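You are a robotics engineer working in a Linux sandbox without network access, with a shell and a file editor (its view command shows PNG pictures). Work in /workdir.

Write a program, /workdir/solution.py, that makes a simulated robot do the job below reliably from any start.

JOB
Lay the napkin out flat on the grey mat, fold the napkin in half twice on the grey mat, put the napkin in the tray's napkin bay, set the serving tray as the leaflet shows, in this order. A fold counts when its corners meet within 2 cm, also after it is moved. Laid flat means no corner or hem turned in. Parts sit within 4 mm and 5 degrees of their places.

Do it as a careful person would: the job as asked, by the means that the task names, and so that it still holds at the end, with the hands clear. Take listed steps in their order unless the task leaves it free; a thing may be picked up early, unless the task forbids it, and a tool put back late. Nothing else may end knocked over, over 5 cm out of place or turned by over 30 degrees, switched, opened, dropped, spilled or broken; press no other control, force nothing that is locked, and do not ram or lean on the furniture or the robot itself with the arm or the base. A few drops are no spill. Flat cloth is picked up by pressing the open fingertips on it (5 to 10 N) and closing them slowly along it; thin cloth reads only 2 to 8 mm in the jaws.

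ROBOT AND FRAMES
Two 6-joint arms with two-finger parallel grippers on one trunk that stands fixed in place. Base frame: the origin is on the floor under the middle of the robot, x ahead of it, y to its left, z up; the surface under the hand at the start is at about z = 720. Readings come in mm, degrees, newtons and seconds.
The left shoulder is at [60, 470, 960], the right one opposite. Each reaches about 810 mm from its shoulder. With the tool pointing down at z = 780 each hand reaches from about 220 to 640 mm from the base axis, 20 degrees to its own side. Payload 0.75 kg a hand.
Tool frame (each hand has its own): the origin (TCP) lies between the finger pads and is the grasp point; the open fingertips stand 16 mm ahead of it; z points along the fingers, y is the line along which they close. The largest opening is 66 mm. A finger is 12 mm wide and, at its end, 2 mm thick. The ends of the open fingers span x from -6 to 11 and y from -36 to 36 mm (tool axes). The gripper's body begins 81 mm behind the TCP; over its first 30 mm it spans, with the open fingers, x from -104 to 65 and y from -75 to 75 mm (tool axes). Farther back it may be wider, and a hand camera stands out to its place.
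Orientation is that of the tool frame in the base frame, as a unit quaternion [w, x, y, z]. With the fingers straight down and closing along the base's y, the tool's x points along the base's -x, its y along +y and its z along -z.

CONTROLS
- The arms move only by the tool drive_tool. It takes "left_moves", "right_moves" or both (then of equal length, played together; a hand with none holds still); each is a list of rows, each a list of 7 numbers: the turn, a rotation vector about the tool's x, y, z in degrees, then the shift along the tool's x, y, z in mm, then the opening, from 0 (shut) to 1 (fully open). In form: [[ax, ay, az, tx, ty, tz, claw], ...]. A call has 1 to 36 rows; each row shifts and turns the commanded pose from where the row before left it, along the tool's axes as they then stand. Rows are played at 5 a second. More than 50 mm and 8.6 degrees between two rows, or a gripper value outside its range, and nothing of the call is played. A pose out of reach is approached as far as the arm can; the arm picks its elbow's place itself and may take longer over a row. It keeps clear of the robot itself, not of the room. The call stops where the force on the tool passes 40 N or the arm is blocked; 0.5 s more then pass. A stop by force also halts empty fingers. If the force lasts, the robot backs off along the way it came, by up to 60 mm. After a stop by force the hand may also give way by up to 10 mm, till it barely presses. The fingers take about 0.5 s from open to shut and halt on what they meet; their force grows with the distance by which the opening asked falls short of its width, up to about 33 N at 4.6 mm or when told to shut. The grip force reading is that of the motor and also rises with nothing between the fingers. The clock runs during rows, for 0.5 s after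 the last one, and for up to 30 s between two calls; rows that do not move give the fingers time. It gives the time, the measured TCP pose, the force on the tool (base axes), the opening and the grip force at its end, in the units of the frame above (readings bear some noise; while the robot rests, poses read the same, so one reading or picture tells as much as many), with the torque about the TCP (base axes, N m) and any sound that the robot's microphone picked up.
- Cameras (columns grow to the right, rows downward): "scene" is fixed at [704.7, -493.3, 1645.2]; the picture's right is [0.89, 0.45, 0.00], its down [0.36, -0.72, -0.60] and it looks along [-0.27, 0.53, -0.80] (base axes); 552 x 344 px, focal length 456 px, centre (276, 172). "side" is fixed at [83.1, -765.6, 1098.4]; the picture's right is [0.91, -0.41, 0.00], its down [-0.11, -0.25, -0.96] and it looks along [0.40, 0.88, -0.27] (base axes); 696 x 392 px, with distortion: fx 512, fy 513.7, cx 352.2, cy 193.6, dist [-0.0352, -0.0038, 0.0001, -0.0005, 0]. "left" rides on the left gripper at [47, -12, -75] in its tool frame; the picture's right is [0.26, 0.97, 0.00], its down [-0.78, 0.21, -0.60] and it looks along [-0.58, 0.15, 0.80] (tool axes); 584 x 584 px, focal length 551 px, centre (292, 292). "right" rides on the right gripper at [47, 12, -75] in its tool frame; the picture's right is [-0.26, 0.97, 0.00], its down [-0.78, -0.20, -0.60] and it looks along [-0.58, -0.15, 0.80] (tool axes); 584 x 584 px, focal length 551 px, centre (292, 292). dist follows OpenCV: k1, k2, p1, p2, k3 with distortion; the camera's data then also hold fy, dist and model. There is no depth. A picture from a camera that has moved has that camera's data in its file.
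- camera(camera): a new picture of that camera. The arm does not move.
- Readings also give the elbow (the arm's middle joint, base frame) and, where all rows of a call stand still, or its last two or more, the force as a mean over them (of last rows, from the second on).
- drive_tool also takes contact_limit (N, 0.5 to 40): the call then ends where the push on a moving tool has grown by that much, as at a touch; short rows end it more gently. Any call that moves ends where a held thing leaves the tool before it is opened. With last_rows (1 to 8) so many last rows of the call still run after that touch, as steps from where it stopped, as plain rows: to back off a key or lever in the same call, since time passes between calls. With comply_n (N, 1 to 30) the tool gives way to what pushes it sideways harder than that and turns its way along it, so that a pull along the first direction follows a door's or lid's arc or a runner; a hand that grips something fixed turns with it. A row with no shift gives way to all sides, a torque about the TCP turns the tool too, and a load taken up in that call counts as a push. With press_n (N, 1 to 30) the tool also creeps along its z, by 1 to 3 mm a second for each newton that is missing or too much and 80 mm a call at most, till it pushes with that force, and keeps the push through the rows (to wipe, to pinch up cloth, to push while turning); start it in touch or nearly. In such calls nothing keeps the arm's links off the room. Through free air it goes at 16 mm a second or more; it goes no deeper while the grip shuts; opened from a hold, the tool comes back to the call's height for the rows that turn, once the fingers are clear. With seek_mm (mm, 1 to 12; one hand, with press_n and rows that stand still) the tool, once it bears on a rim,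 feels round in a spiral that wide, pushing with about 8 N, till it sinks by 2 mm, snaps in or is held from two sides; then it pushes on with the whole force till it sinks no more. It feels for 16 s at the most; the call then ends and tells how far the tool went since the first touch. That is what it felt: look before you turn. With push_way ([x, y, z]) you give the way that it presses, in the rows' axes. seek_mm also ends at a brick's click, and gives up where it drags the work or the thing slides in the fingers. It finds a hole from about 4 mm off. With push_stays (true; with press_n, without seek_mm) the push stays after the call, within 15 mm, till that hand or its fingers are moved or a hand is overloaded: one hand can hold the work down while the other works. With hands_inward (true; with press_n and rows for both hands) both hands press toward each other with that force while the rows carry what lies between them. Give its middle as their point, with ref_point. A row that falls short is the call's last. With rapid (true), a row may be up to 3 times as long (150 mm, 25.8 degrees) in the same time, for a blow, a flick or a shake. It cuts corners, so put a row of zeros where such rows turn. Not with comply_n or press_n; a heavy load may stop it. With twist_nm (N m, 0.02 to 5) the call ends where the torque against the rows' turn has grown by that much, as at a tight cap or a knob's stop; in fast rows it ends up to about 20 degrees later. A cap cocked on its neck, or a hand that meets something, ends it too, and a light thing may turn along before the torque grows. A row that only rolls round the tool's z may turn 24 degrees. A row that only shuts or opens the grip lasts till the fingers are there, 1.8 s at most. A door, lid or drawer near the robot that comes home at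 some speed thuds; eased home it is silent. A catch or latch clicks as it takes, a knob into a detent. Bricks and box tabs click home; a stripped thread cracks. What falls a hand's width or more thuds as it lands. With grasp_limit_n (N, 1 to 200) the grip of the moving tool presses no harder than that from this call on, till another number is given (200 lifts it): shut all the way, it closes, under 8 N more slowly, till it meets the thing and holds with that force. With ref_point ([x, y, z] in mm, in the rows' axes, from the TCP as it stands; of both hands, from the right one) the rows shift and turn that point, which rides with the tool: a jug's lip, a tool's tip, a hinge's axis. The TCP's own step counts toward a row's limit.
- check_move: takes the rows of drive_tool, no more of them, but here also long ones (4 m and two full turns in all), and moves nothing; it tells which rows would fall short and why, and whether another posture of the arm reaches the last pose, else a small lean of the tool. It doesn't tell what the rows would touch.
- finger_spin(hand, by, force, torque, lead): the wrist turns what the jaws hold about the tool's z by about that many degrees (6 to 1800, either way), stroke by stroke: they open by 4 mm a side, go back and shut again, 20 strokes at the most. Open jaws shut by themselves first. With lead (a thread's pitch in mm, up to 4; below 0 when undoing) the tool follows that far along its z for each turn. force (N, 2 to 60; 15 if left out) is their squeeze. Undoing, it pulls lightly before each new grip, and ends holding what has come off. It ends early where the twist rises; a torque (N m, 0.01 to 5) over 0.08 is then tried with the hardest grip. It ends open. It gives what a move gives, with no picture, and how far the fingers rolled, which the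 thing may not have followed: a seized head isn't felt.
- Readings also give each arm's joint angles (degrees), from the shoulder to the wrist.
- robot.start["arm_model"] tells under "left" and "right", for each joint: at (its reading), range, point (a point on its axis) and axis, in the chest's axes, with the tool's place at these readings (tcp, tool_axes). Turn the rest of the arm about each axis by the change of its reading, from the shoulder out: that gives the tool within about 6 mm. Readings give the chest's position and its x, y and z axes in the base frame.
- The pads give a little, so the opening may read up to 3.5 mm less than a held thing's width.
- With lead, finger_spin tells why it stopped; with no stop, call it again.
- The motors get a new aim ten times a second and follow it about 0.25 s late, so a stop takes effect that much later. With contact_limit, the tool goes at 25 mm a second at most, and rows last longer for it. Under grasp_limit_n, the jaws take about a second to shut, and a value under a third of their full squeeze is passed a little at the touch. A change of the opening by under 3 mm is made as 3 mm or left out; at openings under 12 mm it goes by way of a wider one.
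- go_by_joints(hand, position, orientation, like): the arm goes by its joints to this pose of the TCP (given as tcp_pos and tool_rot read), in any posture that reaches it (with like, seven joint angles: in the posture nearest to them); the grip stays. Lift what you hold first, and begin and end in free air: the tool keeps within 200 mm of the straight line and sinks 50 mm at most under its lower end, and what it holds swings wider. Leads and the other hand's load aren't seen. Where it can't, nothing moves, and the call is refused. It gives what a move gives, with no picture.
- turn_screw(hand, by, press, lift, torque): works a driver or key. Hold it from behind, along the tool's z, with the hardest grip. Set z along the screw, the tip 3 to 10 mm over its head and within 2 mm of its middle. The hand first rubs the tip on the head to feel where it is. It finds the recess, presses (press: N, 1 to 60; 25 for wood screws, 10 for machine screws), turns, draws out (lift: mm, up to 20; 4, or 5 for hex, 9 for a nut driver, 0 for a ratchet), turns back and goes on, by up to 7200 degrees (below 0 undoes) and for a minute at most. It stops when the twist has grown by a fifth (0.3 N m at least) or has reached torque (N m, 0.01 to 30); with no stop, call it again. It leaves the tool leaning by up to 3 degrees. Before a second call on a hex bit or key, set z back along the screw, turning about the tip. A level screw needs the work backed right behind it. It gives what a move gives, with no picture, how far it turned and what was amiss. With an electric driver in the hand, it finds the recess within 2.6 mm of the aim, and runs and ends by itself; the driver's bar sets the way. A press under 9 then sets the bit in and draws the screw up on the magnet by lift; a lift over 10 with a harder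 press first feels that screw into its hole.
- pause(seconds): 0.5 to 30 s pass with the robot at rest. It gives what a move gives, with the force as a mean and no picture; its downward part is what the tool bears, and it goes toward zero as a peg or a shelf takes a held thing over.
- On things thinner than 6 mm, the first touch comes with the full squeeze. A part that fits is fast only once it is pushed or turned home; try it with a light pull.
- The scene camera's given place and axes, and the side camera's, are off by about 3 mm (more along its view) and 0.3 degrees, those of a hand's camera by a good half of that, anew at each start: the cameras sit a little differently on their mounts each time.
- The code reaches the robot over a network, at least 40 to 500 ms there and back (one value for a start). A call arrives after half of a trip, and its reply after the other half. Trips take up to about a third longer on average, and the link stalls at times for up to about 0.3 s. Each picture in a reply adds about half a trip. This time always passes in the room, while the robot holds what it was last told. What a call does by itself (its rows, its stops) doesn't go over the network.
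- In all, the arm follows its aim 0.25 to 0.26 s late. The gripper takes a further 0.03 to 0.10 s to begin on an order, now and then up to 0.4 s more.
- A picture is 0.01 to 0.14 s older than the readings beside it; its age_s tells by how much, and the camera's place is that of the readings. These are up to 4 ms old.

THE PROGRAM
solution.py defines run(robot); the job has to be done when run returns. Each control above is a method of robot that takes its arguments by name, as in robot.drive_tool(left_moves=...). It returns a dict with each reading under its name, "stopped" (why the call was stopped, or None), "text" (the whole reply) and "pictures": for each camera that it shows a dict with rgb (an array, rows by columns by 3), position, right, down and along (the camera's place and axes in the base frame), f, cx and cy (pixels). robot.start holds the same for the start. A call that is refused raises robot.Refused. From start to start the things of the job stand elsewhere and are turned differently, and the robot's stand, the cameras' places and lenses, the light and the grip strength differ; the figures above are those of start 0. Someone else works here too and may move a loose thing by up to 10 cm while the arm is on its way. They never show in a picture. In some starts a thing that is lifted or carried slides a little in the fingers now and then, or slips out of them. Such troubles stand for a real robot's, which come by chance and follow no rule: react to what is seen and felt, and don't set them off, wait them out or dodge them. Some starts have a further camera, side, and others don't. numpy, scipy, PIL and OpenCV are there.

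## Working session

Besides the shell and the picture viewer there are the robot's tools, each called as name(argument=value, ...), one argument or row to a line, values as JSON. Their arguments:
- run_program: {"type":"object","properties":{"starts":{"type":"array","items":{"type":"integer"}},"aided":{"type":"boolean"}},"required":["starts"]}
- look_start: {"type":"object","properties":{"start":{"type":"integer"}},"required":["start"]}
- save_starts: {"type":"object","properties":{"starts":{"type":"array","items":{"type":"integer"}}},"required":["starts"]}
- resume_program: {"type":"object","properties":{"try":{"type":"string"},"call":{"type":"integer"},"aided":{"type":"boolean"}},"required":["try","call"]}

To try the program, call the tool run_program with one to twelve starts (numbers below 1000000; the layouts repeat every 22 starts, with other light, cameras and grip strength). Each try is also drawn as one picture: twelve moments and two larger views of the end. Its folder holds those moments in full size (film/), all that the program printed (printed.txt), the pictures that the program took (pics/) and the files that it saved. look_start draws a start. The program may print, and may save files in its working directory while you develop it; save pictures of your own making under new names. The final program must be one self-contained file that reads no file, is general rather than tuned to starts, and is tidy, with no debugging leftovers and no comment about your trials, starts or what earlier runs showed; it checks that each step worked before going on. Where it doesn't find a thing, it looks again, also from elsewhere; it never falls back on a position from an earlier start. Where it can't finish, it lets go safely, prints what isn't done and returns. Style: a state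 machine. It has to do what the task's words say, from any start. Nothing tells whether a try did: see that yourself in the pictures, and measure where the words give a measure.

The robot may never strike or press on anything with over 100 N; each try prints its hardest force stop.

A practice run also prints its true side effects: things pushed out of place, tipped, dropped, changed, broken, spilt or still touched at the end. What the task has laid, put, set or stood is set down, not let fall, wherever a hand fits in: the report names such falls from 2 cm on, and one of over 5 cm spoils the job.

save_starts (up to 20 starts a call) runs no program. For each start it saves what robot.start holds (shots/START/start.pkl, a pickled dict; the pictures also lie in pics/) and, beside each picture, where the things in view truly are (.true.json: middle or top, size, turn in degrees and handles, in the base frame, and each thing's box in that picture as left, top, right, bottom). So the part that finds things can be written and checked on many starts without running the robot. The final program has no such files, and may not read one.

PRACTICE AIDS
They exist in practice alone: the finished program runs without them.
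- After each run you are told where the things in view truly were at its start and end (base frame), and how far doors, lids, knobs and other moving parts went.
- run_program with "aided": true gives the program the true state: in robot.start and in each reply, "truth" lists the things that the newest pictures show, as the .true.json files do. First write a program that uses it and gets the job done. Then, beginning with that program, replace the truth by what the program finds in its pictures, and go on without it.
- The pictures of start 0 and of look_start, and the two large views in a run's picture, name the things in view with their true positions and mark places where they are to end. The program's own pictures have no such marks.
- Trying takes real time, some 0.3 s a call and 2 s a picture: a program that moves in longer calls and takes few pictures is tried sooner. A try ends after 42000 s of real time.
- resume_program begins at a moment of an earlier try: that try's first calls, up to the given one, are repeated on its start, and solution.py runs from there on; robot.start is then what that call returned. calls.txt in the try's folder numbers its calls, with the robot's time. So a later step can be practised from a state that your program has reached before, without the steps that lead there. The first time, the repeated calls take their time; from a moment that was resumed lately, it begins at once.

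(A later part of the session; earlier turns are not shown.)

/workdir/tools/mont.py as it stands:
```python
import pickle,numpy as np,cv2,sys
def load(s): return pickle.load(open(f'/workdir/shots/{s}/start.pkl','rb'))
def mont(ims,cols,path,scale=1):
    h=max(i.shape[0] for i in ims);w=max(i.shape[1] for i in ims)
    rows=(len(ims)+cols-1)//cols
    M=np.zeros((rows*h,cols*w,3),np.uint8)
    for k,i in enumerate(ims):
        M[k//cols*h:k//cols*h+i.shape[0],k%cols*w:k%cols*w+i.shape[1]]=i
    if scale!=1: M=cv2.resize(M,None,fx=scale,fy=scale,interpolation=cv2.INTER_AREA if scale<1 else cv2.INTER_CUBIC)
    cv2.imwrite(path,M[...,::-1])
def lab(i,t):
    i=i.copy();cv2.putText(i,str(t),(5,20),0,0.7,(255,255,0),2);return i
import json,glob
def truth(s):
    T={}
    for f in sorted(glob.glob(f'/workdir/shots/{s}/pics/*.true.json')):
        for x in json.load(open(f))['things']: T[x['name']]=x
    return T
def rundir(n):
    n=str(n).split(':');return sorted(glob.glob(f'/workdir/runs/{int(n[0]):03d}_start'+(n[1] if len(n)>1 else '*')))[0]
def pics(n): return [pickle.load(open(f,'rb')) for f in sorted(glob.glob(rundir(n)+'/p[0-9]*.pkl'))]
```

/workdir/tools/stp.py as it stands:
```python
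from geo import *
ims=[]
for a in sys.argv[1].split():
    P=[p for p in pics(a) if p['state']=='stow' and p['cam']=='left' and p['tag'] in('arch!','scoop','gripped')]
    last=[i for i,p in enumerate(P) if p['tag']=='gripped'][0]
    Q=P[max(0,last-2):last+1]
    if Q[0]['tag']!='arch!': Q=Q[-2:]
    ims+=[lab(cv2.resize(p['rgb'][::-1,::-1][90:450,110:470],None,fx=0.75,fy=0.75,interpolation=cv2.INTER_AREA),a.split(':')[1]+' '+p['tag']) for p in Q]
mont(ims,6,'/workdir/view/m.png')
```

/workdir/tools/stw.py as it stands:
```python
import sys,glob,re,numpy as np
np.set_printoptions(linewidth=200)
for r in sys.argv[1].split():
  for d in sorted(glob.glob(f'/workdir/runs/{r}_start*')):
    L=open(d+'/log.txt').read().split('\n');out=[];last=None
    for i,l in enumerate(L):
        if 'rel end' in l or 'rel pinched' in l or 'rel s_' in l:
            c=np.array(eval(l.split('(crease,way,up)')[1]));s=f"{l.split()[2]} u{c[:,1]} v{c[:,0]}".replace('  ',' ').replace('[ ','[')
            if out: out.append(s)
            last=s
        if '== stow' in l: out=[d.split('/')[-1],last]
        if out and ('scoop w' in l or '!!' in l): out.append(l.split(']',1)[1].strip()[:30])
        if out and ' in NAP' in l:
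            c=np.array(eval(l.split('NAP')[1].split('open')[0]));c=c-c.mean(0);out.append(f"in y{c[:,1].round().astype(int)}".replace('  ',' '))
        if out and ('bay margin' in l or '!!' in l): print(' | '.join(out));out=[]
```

```bash
cd /workdir; awk '/def take_edge/,0' src/f_cloth.py
```

```text
    def take_edge(self, spot, way, inward, depth, slant, least, back=0.0):
        """Raise an arch in the edge that faces against that way, and close on all its layers; returns where it was taken."""
        body, left, side = self.body, self.left, np.cross(way, UP)
        R = left.standing(spot + way * inward, bearing(way))
        self.level = body.arch(left, spot + way * inward, R)
        body.go(left, (left.place + 55 * UP - way * 25 + side * 12, R, JAW))
        _D.tag = 'arch!'  #D
        mouth = arch_mouth(body.view(left), at(spot + side * 8, TABLE), way) + side * 2.5
        body.scoop(left, at(mouth, self.level + 1.5), way, depth, slant, back)
        body.check_grip(left, least, -way * 25)
        return mouth

    def take_end(self):
        """Take the strip's right end near its corners."""
        corners, edge = self.strip.corners()[0], self.strip.hem(self.strip.frame.yaw + 180)
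        way = unit(edge[20:170].mean(0) - edge[-170:-20].mean(0))
        rel('start', way)  #D
        end, goal = (corners[first] + unit(corners[last] - corners[first]) * 137 for first, last in ((0, 1), (3, 2)))
        mouth = self.take_edge(end, way, 26, 10, 45, 1.55)
        self.fold = mouth, way, (goal - mouth) @ way, 4 + 0.4 * (end - mouth) @ np.cross(way, UP)
        return "fold_second"

    def fold_second(self):
        """Carry the strip's right end over onto its left one, turned so that the side that is not held trails."""
        body, left, (mouth, way, length, aside) = self.body, self.left, self.fold

        def stop(run, height, pitch, yaw=0.0):
            spot = mouth + (way + np.cross(way, UP) * aside / length) * run
            return left.poised(at(spot, TABLE + height), facing(bearing(way) - 90 + yaw, 0, pitch))

        body.go(left, stop(25, 40, 36), speed=100)
        pic(body, left, 'lifted'); log('   lifted w', left.width)  #D
        if left.width < 1.65 and self.visits["fold_second"] < 3:
            body.go(left, stop(14, 16, 45), speed=80)
            body.let_go(left, -way * 25)
            raise Trouble("only one layer of the strip was taken")
        keys = (75, 75, 20, 0), (190, 165, 0, 25), (260, 141, -15, 25), (311, 87, -30, 12)
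        body.go(left, *[stop(*key) for key in keys], speed=100)
        pic(body, left, 'nearly')  #D
        body.trace(left, [stop(*key)[:2] for key in np.linspace(keys[-1], (length - 16, 18, -34, 0), 6)[1:]])
        nap('laid2'); rel('laid', way); log('   tips', round((left.tips - mouth) @ way - length), round((left.tips - mouth) @ np.cross(way, UP)), round(left.tips[2]), round(length))  #D
        pic(body, left, 'landed')  #D
        body.let_go(left, way * 25)
        self.napkin_place, self.napkin_yaw = self.strip.frame.middle + way * NAPKIN / 4, bearing(way)
        self.flaps = 0
        return "check_square"

    def look_at_square(self, level):
        """See the twice folded napkin from four sides; returns its frame and its heights on a grid from its inmost corner."""
        left, views = self.left, []
        out = heading(left.azimuth(self.napkin_place))
        for back, aside in ((60, -60), (160, 0), (60, 60)):
            eyes = [self.napkin_place + 350 * UP - out * (back + more) + np.cross(UP, out) * aside for more in range(0, 300, 20)]
            stops = filter(None, (left.sighting(eye, self.napkin_place, bearing(out)) for eye in eyes))
            self.body.go(left, next(stops, None) or left.overlooking(self.napkin_place, 400), speed=230)
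            _D.tag = 'stereo'  #D
            views.append(self.body.view(left))
        self.body.go(left, left.overlooking(self.napkin_place, 450, ANY_ROLL), speed=230)
        _D.tag = 'stereo'  #D
        views.append(self.body.view(left))
        self.square = Lying(views + views[-1:] * 3, level + 5)      # the view from straight above outvotes the others
        frame = self.square.align(self.napkin_yaw)
        self.napkin_place, self.napkin_yaw, self.wanted = frame.middle, frame.yaw, frame.corners[1]
        steps = np.arange(0, NAPKIN / 2, CELL)
        nap('square', False); rel('end', heading(frame.yaw)); log('   frame', frame.middle, frame.size, round(frame.yaw))  #D
        return frame, relief(views, frame.place(steps - frame.size[0] / 2, frame.size[1] / 2 - steps[:, None], level))

    def corner_gap(self, fresh=False):
        """How far apart the four corners lie: what shows beyond the top one, and what the fresh fold has hidden under it."""
        frame, layers = self.square.frame, self.look_at_layers(self.square, -1, ("right", "near"))
        if fresh:
            (_, right), (corner, left) = self.strip_ends["right"], self.strip_ends["left"]
            beyond = (frame.own(layers.corner) - frame.own(corner)) * [1, -1]
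            beyond = np.clip(beyond, -0.6 * layers.bare, np.where(layers.bare > 5, 0, np.inf))
            self.hidden = np.maximum(np.maximum(right - [6, 0], beyond - np.minimum(left, 0)), 0)
            log('   beyond', beyond, 'right', right, 'left', left)  #D
        sizes = np.array([self.square.extent(frame.place(*(frame.size / 2 - 48) * [1, -1]), frame.yaw - way)[0] for way in (0, 90)])
        gap = norm(np.maximum(layers.bare + self.hidden, 2 * (sizes - 189))) + 200 * max(0.86 - layers.fit, 0)
        log('   GAP', round(gap), 'true', max(gaps()) if _D.truth else '', 'bare', layers.bare, 'hid', self.hidden, 'sizes', np.round(sizes), 'fit', round(layers.fit, 2))  #D
        return gap

    def check_square(self):
        """Check that the halves lie flat on each other; the corner that was not held may lie turned back on top."""
        frame, heights = self.look_at_square(TABLE)
        steps = np.arange(len(heights)) * CELL
        rise = (heights - np.minimum.accumulate(np.where(steps > 24, heights, np.inf), 1))[:, steps < 110]
        raised = (rise.max(1) > 7) & (steps < 168)
        row = np.flatnonzero(~raised & (steps >= 90))[0] - 13
        if steps[row] > 64 and self.flaps < 3:
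            crest = rise[row].argmax()
            edge = np.flatnonzero(rise[row, :crest] < rise[row, crest] / 2)[-1]
            self.flap = steps[edge], steps[row], heights[row, crest] - rise[row, crest]
            log('   flap', np.array(self.flap), heights[row, 10:55].astype(int).tolist())  #D
            return "open_flap"
        self.loop = np.median(heights[42:52, 3:7]) - np.median(heights[42:52, 24:34])
        log('   loop', self.loop)  #D
        self.check_gap(self.corner_gap(fresh=not self.visits["stow"]), spare=5)
        return "stow"

    def open_flap(self):
        """Take the turned corner by its hem and lay it out."""
        body, left, frame, (u, v, base) = self.body, self.left, self.square.frame, self.flap
        self.flaps += 1

        def place(u, v, height):
            return frame.place(u - frame.size[0] / 2, frame.size[1] / 2 - v, TABLE + height)

        body.nip(left, place(u + 11, v - 3, base + 3), facing(frame.yaw - 72, 0, 6), 44)
        first, last = np.array([u + 11, v - 3, base + 3, 18, 6]), np.array([np.hypot(u, v) + 2, 28, 14, 88, -42])
        arc = np.array([10, 6, 0.45 * norm((last - first)[:2]), 0, 0])
        keys = [first + (last - first) * (1 - np.cos(angle)) / 2 + arc * np.sin(angle) for angle in np.linspace(0, np.pi, 13)[1:]]
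        for stretch in (keys[:-2], keys[-2:]):
            body.trace(left, [left.poised(place(*key[:3]), facing(frame.yaw - 90 + key[3], 0, key[4]))[:2] for key in stretch])
        pic(body, left, 'opened'); log('   arc', round(arc[2]), 'end', left.tips - place(*last[:3]))  #D
        nap('laid3')  #D
        body.let_go(left, heading(frame.yaw + 90) * 25)
        return "check_square"

    def stow(self):
        """Take the folded napkin by its fold and draw it over the tray's rim into the bay, as far as the hand reaches."""
        if self.visits["stow"] == 1:
            self.see_tray()
            self.park(self.right)
        body, left, frame, bay = self.body, self.left, self.square.frame, self.bay
        edge, way = frame.place(-frame.size[0] / 2, 0, self.level), heading(frame.yaw)
        if self.loop > 5 and self.visits["stow"] == 1:
            body.scoop(left, edge - 0.5 * UP, way, 18, 55, 15)
            body.check_grip(left, 2.15, -way * 25)
        else:
            self.take_edge(at(edge, CLOTH), way, 12, 14, 50, 1.9, 12)
        nap('pinched3'); rel('pinched', way); pic(body, left, 'gripped')  #D
        ys = np.arange(min(bay.own(edge)[1] - 60, 250), -91, -5)
        last = ys[norm((bay.place(0, ys) - left.shoulder)[:, :2]) < 672][-1]
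        stops = [left.poised(at(edge - way * 10, TABLE + 55), facing(frame.yaw - 90, 0, 30))]
        stops += [left.poised(bay.place(0, y, TABLE + height), facing(bay.yaw, 0, 25))
                  for y, height in ((ys[0], 62), (135, 68), ((135 + last) / 2, 58), (last, 24))]
        body.go(left, *stops, speed=90)
        nap('in')  #D
        body.let_go(left)
        self.napkin_place, self.napkin_yaw, self.nudges = bay.place(0, last + 85), bay.yaw + 90, 0
        return "check_bay"

    def check_bay(self):
        """Slide the napkin until it lies wholly in the bay."""
        body, bay = self.body, self.bay
        frame, _ = self.look_at_square(BAY_FLOOR)
        log('   bay margin', round(bay.margin(self.square.outline).min()), bay.own(frame.middle), round(frame.yaw - 90 - bay.yaw))  #D
        if bay.margin(self.square.outline).min() > 3 or self.nudges > 3:
            self.check_gap(self.corner_gap())
            self.stowed = True
            return "find_parts"
        way = bay.middle - frame.middle
        spot = frame.middle + unit(way) * 52 + (BAY_FLOOR + 2 - TABLE) * UP
        arm, self.nudges = self.nearest_arm(spot + way), self.nudges + 1
        body.go(body.other(arm), self.rest(body.other(arm)), speed=230)
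        body.slide(arm, spot, spot + way)
        body.go(arm, self.rest(arm), speed=230)
        return "check_bay"
```

```bash
cd /workdir; python3 tools/stw.py 227 | cut -c1-260; grep -n "def trace" -A24 src/a_core.py
```

```text
227_start352 | end u[-4 -9 6 6] v[3 -6 2 1] | scoop w 2.9 [-3.9 20.8 -0.7] | pinched u[-4 -8 6 6] v[2 -7 2 2] | in y[-1 -1 0 3] | end u[-1 -3 0 4] v[2 -7 2 3]
227_start353 | end u[-1 -8 5 4] v[1 2 -6 3] | scoop w 2.3 [2.1 3.  0.7] | pinched u[-1 -8 5 4] v[0 2 -6 3] | in y[ 0 -4 2 2] | end u[0 -4 1 3] v[0 0 -3 3]
227_start358 | end u[-3 -11  2 12] v[-3 -2 4 1] | scoop w 2.0 [3.8 1.5 3.7] | !! stow the fingers did not ge
227_start358 | end u[-3 -11  3 12] v[-3 -1 4 0] | scoop w 11.2 [ 1.5 18.4  1.2] | pinched u[3 -4 -8 8] v[-4 -3 6 1] | in y[ 7  3 -14  4] | end u[7  3 -14  4] v[-3 -2 6 0]
227_start358 | end u[7 10 -5 -12] v[-2 3 2 -3] | scoop w 2.2 [ 2.8 10.8  1.9] | pinched u[7 10 -5 -12] v[-1 4 1 -4] | in y[ 2 2 0 -4] | end u[1 3 0 -4] v[0 4 0 -5]
227_start362 | end u[-2 4 -2 0] v[-3 -2 4 1] | scoop w 0.0 [0.3 3.2 0.9] | !! stow the fingers did not ge
227_start362 | end u[-2 4 -1 0] v[-2 -2 4 1] | scoop w 0.0 [1.5 2.8 2.8] | !! stow the fingers did not ge
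227_start362 | end u[-7 5 0 2] v[0 -3 3 0] | scoop w 0.0 [1.9 2.5 2.4] | !! stow the fingers did not ge
227_start362 | end u[-8 5 0 2] v[2 -4 2 -1] | scoop w 0.0 [2.9 1.6 3. ] | !! stow the fingers did not ge
227_start362 | end u[-7 5 0 2] v[2 -3 2 -1] | scoop w 0.0 [1.1 2.2 2.1] | !! stow the fingers did not ge
227_start362 | end u[-7 5 0 2] v[2 -3 2 -1] | scoop w 0.0 [2.4 0.4 1.9] | !! stow the fingers did not ge
227_start368 | end u[0 0 -3 4] v[10  4 -12 -1] | scoop w 0.0 [-0.4  3.4  1.5] | !! stow the fingers did not ge
227_start368 | end u[-1 0 -3 4] v[10  3 -14  0] | scoop w 2.3 [0.4 1.3 1.4] | pinched u[3  3 -12  6] v[8 1 -9 -1] | in y[ 4  7 -20  8] | end u[5  8 -21  7] v[5 -1 0 -4]
227_start368 | end u[-7 -2 5 4] v[1 6 2 -9] | scoop w 2.0 [1.2 3.7 1.4] | !! stow the fingers did not ge
227_start368 | end u[-7 -2 5 4] v[1 6 2 -9] | scoop w 1.7 [0.2 1.9 1.5] | !! stow the fingers did not ge
227_start368 | end u[-9 -2 6 5] v[4  5  1 -11] | scoop w 2.3 [0.4 1.9 1.8] | pinched u[-10 -2  7  5] v[3  6  2 -11] | in y[-18 -5  8 14] | end u[-16 -3  8 12] v[7  6 -1 -12]
227_start369 | end u[3 -10  4  4] v[0 3 -4 2] | scoop w 2.4 [2.4 2.5 1.5] | pinched u[3 -10  3  4] v[0 3 -4 2] | in y[ 5 -8 1 3] | end u[4 -8 1 3] v[-2 1 -1 2]
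227_start372 | end u[1 -5 0 4] v[-1 -1 1 1] | scoop w 2.4 [1.1 3.5 1.9] | pinched u[3 -3 -6 5] v[-1 -3 3 1] | in y[ 2 -2 -4 4] | end u[2 -3 -4 5] v[-1 -2 2 1]
538:    def trace(self, arm, poses, newtons=0.0, openings=None):
539-        """Take a free hand exactly through poses (place, axes): each joint is sent ahead by its play, the way it turns."""
540-        arm.gauge()
541-        last, pulled, aims = arm.solve(*arm.pose, arm.joints), arm.slack, []
542-        play = arm.play(last)
543-        sag = arm.lag - play * pulled
544-        for (p, R), opening in zip(poses, openings or [arm.opening] * len(poses)):
545-            q = arm.posture(p, R)
546-            moved = np.abs(q - last) > 0.12
547-            pulled, last = np.where(moved, np.sign(q - last), pulled), np.where(moved, q, last)
548-            arm.lag = sag + play * pulled
549-            aims.append((q + arm.yielding(q, newtons) + arm.lag, opening))
550-        return self.play_joints(arm, aims)
551-
552-    def settle(self, arm, p, R=None, within=1.5, tries=3):
553-        """Work off what the soft joints lag behind a pose."""
554-        for _ in range(tries):
555-            here, axes = arm.pose
556-            twist = np.zeros(3) if R is None else turn_vector(R @ axes.T)
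557-            if norm(p - here) < within and norm(twist) < within / 2:
558-                break
559-            step = (p - here) * min(1.0, 20 / max(norm(p - here), 1e-6))
560-            if self.drive({arm: [(arm.command[0] + step, turn(np.clip(twist, -3, 3)) @ arm.command[1], arm.opening)]}):
561-                break
562-
```

```bash
cd /workdir; grep -n "scoop(left\|self.take_edge" src_225/f_cloth.py; for r in 221 225; do python3 tools/stw.py $r | sed -E 's/ v\[[^]]*\]//g; s/_start/:/; s/ +/ /g' | cut -c1-150; done; cd tools; python3 stp.py "227:362 227:368"
```

```text
554:        body.scoop(left, at(mouth, self.level + 1.5), way, depth, slant)
564:        mouth = self.take_edge(end, way, 26, 10, 45, 1.55)
671:            body.scoop(left, edge - 0.5 * UP, way, 18, 55)
674:            self.take_edge(at(edge, CLOTH), way, 12, 14, 50, 1.9)
221:419 | end u[2 -2 -2 2] | scoop w 11.1 | pinched u[2 -2 -2 2] | in y[ 4 4 -10 4] | end u[4 3 -10 4]
221:420 | end u[2 8 0 -9] | scoop w 2.7 | pinched u[2 8 0 -9] | in y[ 4 6 0 -10] | end u[3 6 0 -9]
221:425 | end u[1 -7 3 3] | scoop w 2.7 | pinched u[1 -7 3 3] | in y[ 2 -4 1 1] | end u[1 -4 2 1]
221:427 | end u[2 -2 1 -1] | scoop w 1.9 | !! stow the fingers did not ge
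221:427 | end u[2 -1 1 -2] | scoop w 2.1 | !! stow the fingers did not ge
221:427 | end u[2 -1 1 -2] | scoop w 2.2 | pinched u[2 -1 1 -2] | in y[ 11 10 -12 -9] | end u[11 10 -12 -9]
221:428 | end u[4 0 1 -6] | scoop w 2.7 | pinched u[4 1 2 -6] | in y[ 2 1 1 -5] | end u[3 0 1 -4]
221:431 | end u[3 -1 -5 3] | scoop w 2.6 | pinched u[3 -1 -5 3] | in y[ 1 16 -11 -5] | end u[1 16 -11 -5]
221:432 | end u[3 -3 -4 4] | scoop w 2.0 | !! stow the fingers did not ge
221:432 | end u[3 -3 -4 4] | scoop w 2.2 | pinched u[3 -3 -5 4] | in y[ 14 9 -16 -7] | end u[13 9 -16 -7]
225:398 | end u[-9 6 0 3] | scoop w 2.5 | pinched u[-9 6 0 3] | in y[-13 13 -1 1] | end u[-12 13 -2 1]
225:407 | end u[10 -17 12 -4] | scoop w 8.7 | pinched u[9 -17 12 -4] | in y[ 11 -17 10 -5] | end u[11 -17 9 -3]
225:422 | end u[4 -2 -6 4] | scoop w 2.3 | pinched u[4 -2 -6 3] | in y[ 5 3 -13 6] | end u[5 4 -13 5]
225:423 | end u[-3 -7 2 8] | scoop w 2.4 | pinched u[-3 -6 2 8] | in y[ 0 0 -2 4] | end u[-1 -1 -2 4]
225:426 | end u[-1 -2 -1 4] | scoop w 2.3 | pinched u[0 -1 -2 4] | in y[ 2 2 -6 2] | end u[2 2 -6 2]
225:433 | end u[1 -4 -2 6] | scoop w 2.5 | pinched u[3 -1 -9 7] | in y[ 5 7 -19 8] | end u[5 6 -18 7]
225:436 | end u[3 -5 -3 4] | scoop w 2.2 | pinched u[3 -5 -3 4] | in y[ 2 -4 -2 4] | end u[3 -1 -4 2]
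225:437 | end u[0 1 -9 8] | scoop w 1.5 | !! stow the fingers did not ge
225:437 | end u[1 3 -12 7] | scoop w 2.2 | pinched u[3 4 -13 7] | in y[ 5 12 -22 6] | end u[5 10 -21 6]
225:438 | end u[3 -11 -1 9] | scoop w 2.3 | pinched u[-5 -7 3 9] | in y[-9 4 1 5] | end u[-10 4 2 4]
225:439 | end u[1 -5 -2 5] | scoop w 2.0 | !! stow the fingers did not ge
225:439 | end u[1 -5 -2 5] | scoop w 6.1 | pinched u[1 -5 -2 5] | in y[ 3 -3 -7 6] | end u[3 -3 -6 6]Traceback (most recent call last):
  File "/workdir/tools/stp.py", line 5, in <module>
    last=[i for i,p in enumerate(P) if p['tag']=='gripped'][0]
         ~~~~~~~~~~~~~~~~~~~~~~~~~~~~~~~~~~~~~~~~~~~~~~~~~~^^^
IndexError: list index out of range
```

View /workdir/view/m.png

```text
The path /workdir/view/m.png does not exist. Please provide a valid path.
```

```bash
cd /workdir/tools; cat > stq.py <<'E'
from geo import *
ims=[]
for a,n in (("227:362",4),("227:368",8),("227:353",2),("227:372",2)):
    P=[p for p in pics(a) if p['state']=='stow' and p['cam']=='left' and p['tag'][:4] in('arch','scoo','grip')]
    for p in P[:n] if n>2 else P[-2:]:
        ims.append(lab(cv2.resize(p['rgb'][::-1,::-1].copy(),(340,340)),f"{a} {p['tag']} c{p['calls']}"))
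mont(ims,4,'/workdir/view/m.png')
E
python3 stq.py; grep -hE "loop|mouth|toe|stalled" ../runs/227_start362/log.txt | tail -19 | head -9 | cut -c1-90;  grep -h " loop" ../runs/227_start3*/log.txt | cut -c1-30 | tr '\n' ' '
```

```text
[733]    toe [4.9 8.6 1.8]
[757]    toe [ 0.1 -1.5 -0.9]
[772]    loop 6.0
[792]    toe [ 3.  17.1  0.8]
[807]    loop 6.5
[818]    mouth [-16.1   2.2   0. ] 0.61
[825]    toe [ 2.8 14.1  0.3]
[840]    loop 4.0
[851]    mouth [-15.   0.   0.] 0.63
[277]    loop 10.0 [315]    loop 12.0 [385]    loop 9.0 [420]    loop 22.0 [793]    loop 9.0 [400]    loop 10.0 [772]    loop 6.0 [807]    loop 6.5 [840]    loop 4.0 [873]    loop 3.0 [906]    loop 7.0 [939]    loop 2.0 [322]    loop 7.0 [303]    loop 6.0 [338]    loop 6.0 [936]    loop 10.0 [971]    loop 19.0 [1004]    loop 11.0 [261]    loop 11.0 [426]    loop 1.0 
```

View /workdir/view/m.png

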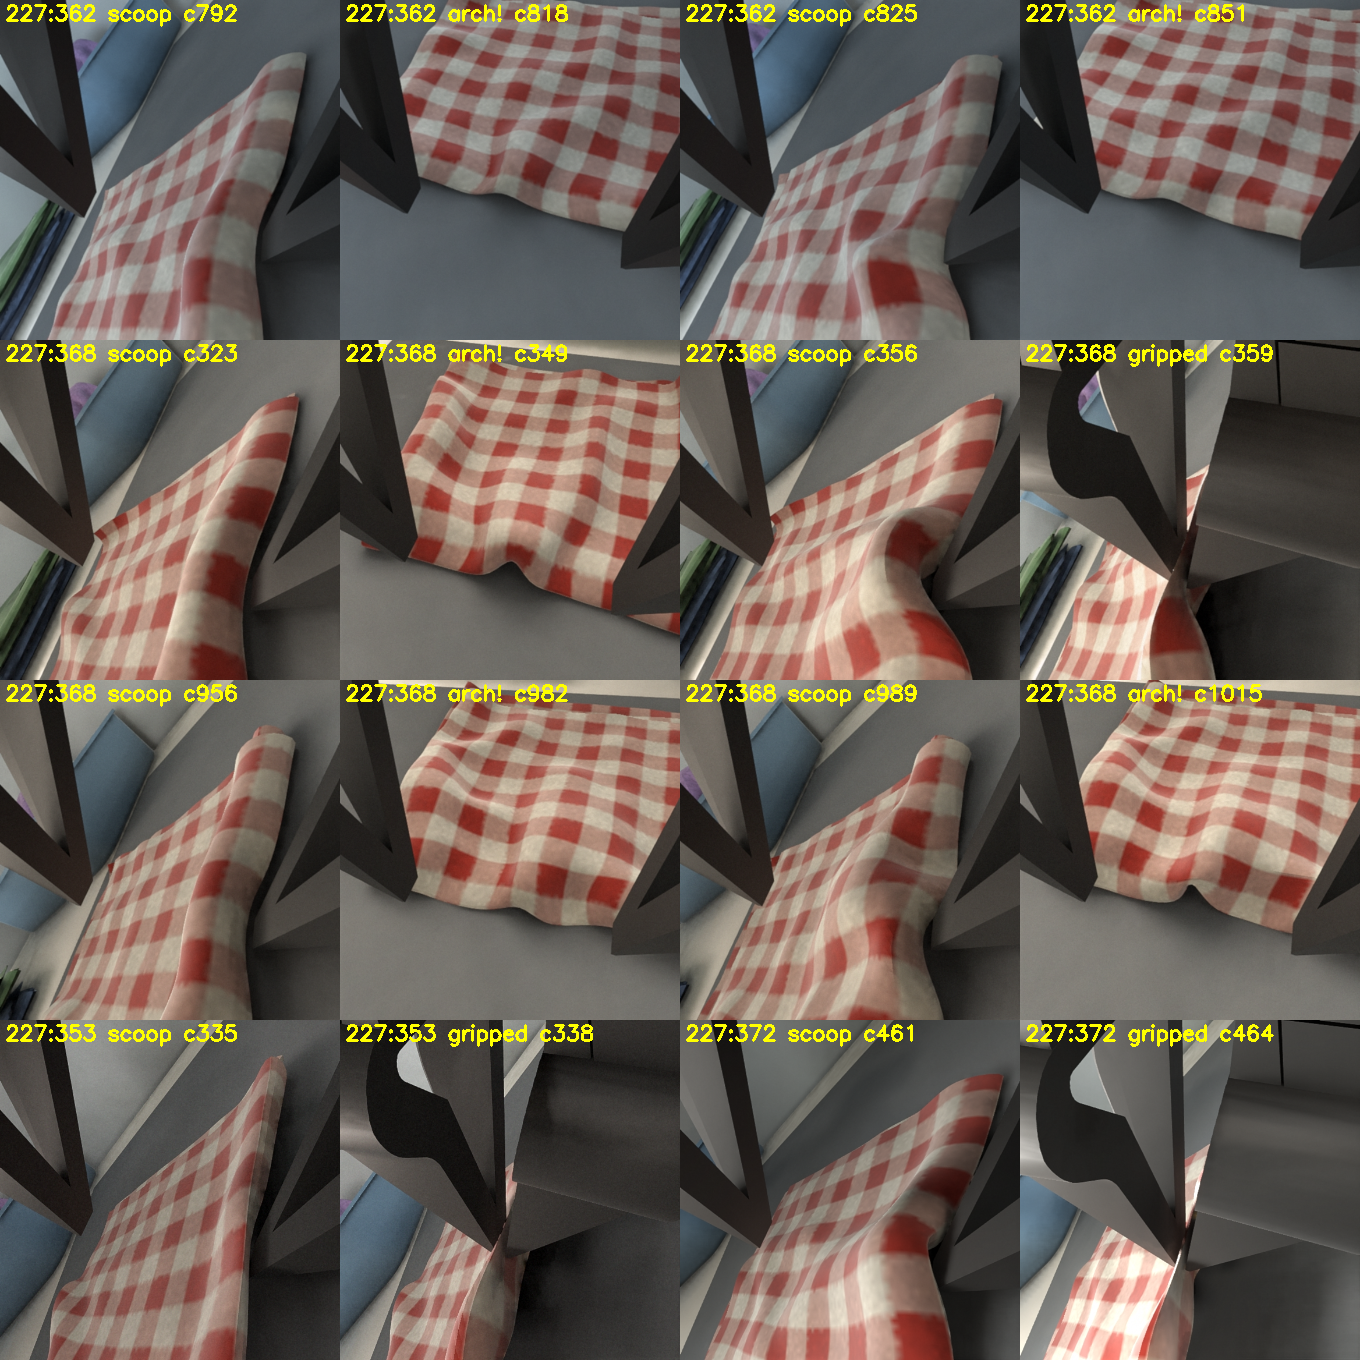

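```bash
cd /workdir; grep -n -B14 -A8 "!! carry_part" runs/227_start358/log.txt | cut -c1-190; echo; grep -E "!!|right_stopper|knock" runs/227_start461/log.txt | cut -c1-150; grep -h "left the tool" runs/2[012]*/log.txt | sed -E 's/.*!! ([a-z_]+).*/\1/' | sort | uniq -c
```

```text
382-[886]       above 1.7
383-[887]       push 8 [ 0.3  0.  -0. ] [-7.1 -7.2 13.1]
384-[888]       left 1.5
385-[890] == check_part t=1436.3 real=4207
386-[892]    verify salt pot [-1.7  7.8  4.8] proud 1.9 0.92 ('TRUE', array([  1.2,   0.5, -14. ]), 'tilt', 0, [385.0, -21.0])
387-[892] == choose_way t=1438.6 real=4209
388-[892] == aim_at_seat t=1438.6 real=4209
389-[894]    seat right [-0.2  7.8  2.7] 1.0
390-[894] == take_part t=1440.8 real=4212
391-[894]    move oregano pot right lean 15 rolls (0, 0) cost 2 rise 46 to [523.3 -55.1 726. ] strength 32
392-[896]    part [1.  0.4 2.8] 0.97 [11.   1.4  2.8]
393-[902]    grasp w 42.5 [0.3 1.5 0.3]
394-[902] == carry_part t=1450.4 real=4221
395-[903]    STOP drive_tool stopped in row 8 (right hand): the held thing left the tool; the commanded pose is now the measured one
396:[904] !! carry_part stopped in row 8 (right hand): the held thing left the tool; the commanded pose is now the measured one
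397-[904] == recover t=1454.1 real=4225
398-[904] == find_parts t=1454.1 real=4225
399-[914]    tray [0. 2. 0.] 0.0
400-[924]    found oil cruet ['0.92/0.67'] [12.9  1.4  0.5]
401-[924]    found blue lid ['0.97/0.93', '-0.10/0.39', '-0.10/0.36'] [10.6  0.   0.5]
402-[924]    found green lid ['0.97/0.87', '0.01/0.36'] [10.4  1.   0.5]
403-[924]    found black lid ['0.97/0.84', '0.81/0.59'] [9.1 1.4 0.5]
404-[924]    found oregano pot ['0.09/0.39', '0.08/0.33'] [11.  -0.4  1. ]

      1 [1054]    STOP drive_tool stopped in row 10 (left hand): the held thing left the tool; the commanded pose is now the measured one
      1 [121]    STOP drive_tool stopped in row 6 (right hand): the held thing left the tool; the commanded pose is now the measured one
      1 [166]    STOP drive_tool stopped in row 10 (left hand): the held thing left the tool; the commanded pose is now the measured one
      1 [204]    STOP drive_tool stopped in row 10 (left hand): the held thing left the tool; the commanded pose is now the measured one
      1 [230]    STOP drive_tool stopped in row 12 (left hand): the held thing left the tool; the commanded pose is now the measured one
      1 [253]    STOP drive_tool stopped in row 14 (left hand): the held thing left the tool; the commanded pose is now the measured one
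      1 [265]    STOP drive_tool stopped in row 10 (left hand): the held thing left the tool; the commanded pose is now the measured one
      1 [289]    STOP drive_tool stopped in row 13 (left hand): the held thing left the tool; the commanded pose is now the measured one
      1 [289]    STOP drive_tool stopped in row 14 (left hand): the held thing left the tool; the commanded pose is now the measured one
      1 [292]    STOP drive_tool stopped in row 4 (right hand): the held thing left the tool; the commanded pose is now the measured one
      1 [316]    STOP drive_tool stopped in row 11 (left hand): the held thing left the tool; the commanded pose is now the measured one
      1 [327]    STOP drive_tool stopped in row 12 (left hand): the held thing left the tool; the commanded pose is now the measured one
      1 [362]    STOP drive_tool stopped in row 9 (left hand): the held thing left the tool; the commanded pose is now the measured one
      1 [366]    STOP drive_tool stopped in row 14 (left hand): the held thing left the tool; the commanded pose is now the measured one
      1 [369]    STOP drive_tool stopped in row 3 (left hand): the held thing left the tool; the commanded pose is now the measured one
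      1 [369]    STOP drive_tool stopped in row 5 (left hand): the held thing left the tool; the commanded pose is now the measured one
      1 [381]    STOP drive_tool stopped in row 14 (left hand): the held thing left the tool; the commanded pose is now the measured one
      1 [390]    STOP drive_tool stopped in row 8 (left hand): the held thing left the tool; the commanded pose is now the measured one
      1 [395]    STOP drive_tool stopped in row 4 (right hand): the held thing left the tool; the commanded pose is now the measured one
      2 [40]    STOP drive_tool stopped in row 10 (left hand): the held thing left the tool; the commanded pose is now the measured one
      2 [40]    STOP drive_tool stopped in row 9 (left hand): the held thing left the tool; the commanded pose is now the measured one
      2 [422]    STOP drive_tool stopped in row 14 (left hand): the held thing left the tool; the commanded pose is now the measured one
      1 [428]    STOP drive_tool stopped in row 8 (left hand): the held thing left the tool; the commanded pose is now the measured one
      1 [42]    STOP drive_tool stopped in row 1 (left hand): the held thing left the tool; the commanded pose is now the measured one
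      1 [460]    STOP drive_tool stopped in row 9 (left hand): the held thing left the tool; the commanded pose is now the measured one
      1 [465]    STOP drive_tool stopped in row 8 (left hand): the held thing left the tool; the commanded pose is now the measured one
      1 [466]    STOP drive_tool stopped in row 4 (left hand): the held thing left the tool; the commanded pose is now the measured one
      1 [469]    STOP drive_tool stopped in row 4 (left hand): the held thing left the tool; the commanded pose is now the measured one
      1 [470]    STOP drive_tool stopped in row 5 (left hand): the held thing left the tool; the commanded pose is now the measured one
      1 [471]    STOP drive_tool stopped in row 6 (left hand): the held thing left the tool; the commanded pose is now the measured one
      1 [547]    STOP drive_tool stopped in row 1 (left hand): the held thing left the tool; the commanded pose is now the measured one
      1 [55]    STOP drive_tool stopped in row 25 (left hand): the held thing left the tool; the commanded pose is now the measured one
      1 [683]    STOP drive_tool stopped in row 7 (left hand): the held thing left the tool; the commanded pose is now the measured one
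      2 [70]    STOP drive_tool stopped in row 10 (left hand): the held thing left the tool; the commanded pose is now the measured one
      1 [70]    STOP drive_tool stopped in row 5 (left hand): the held thing left the tool; the commanded pose is now the measured one
      1 [71]    STOP drive_tool stopped in row 10 (left hand): the held thing left the tool; the commanded pose is now the measured one
      1 [903]    STOP drive_tool stopped in row 8 (right hand): the held thing left the tool; the commanded pose is now the measured one
      2 carry_part
      1 lay_double
      2 lift_napkin
      2 right_stopper
      1 stow
      2 take_hem
      1 take_neighbour
```

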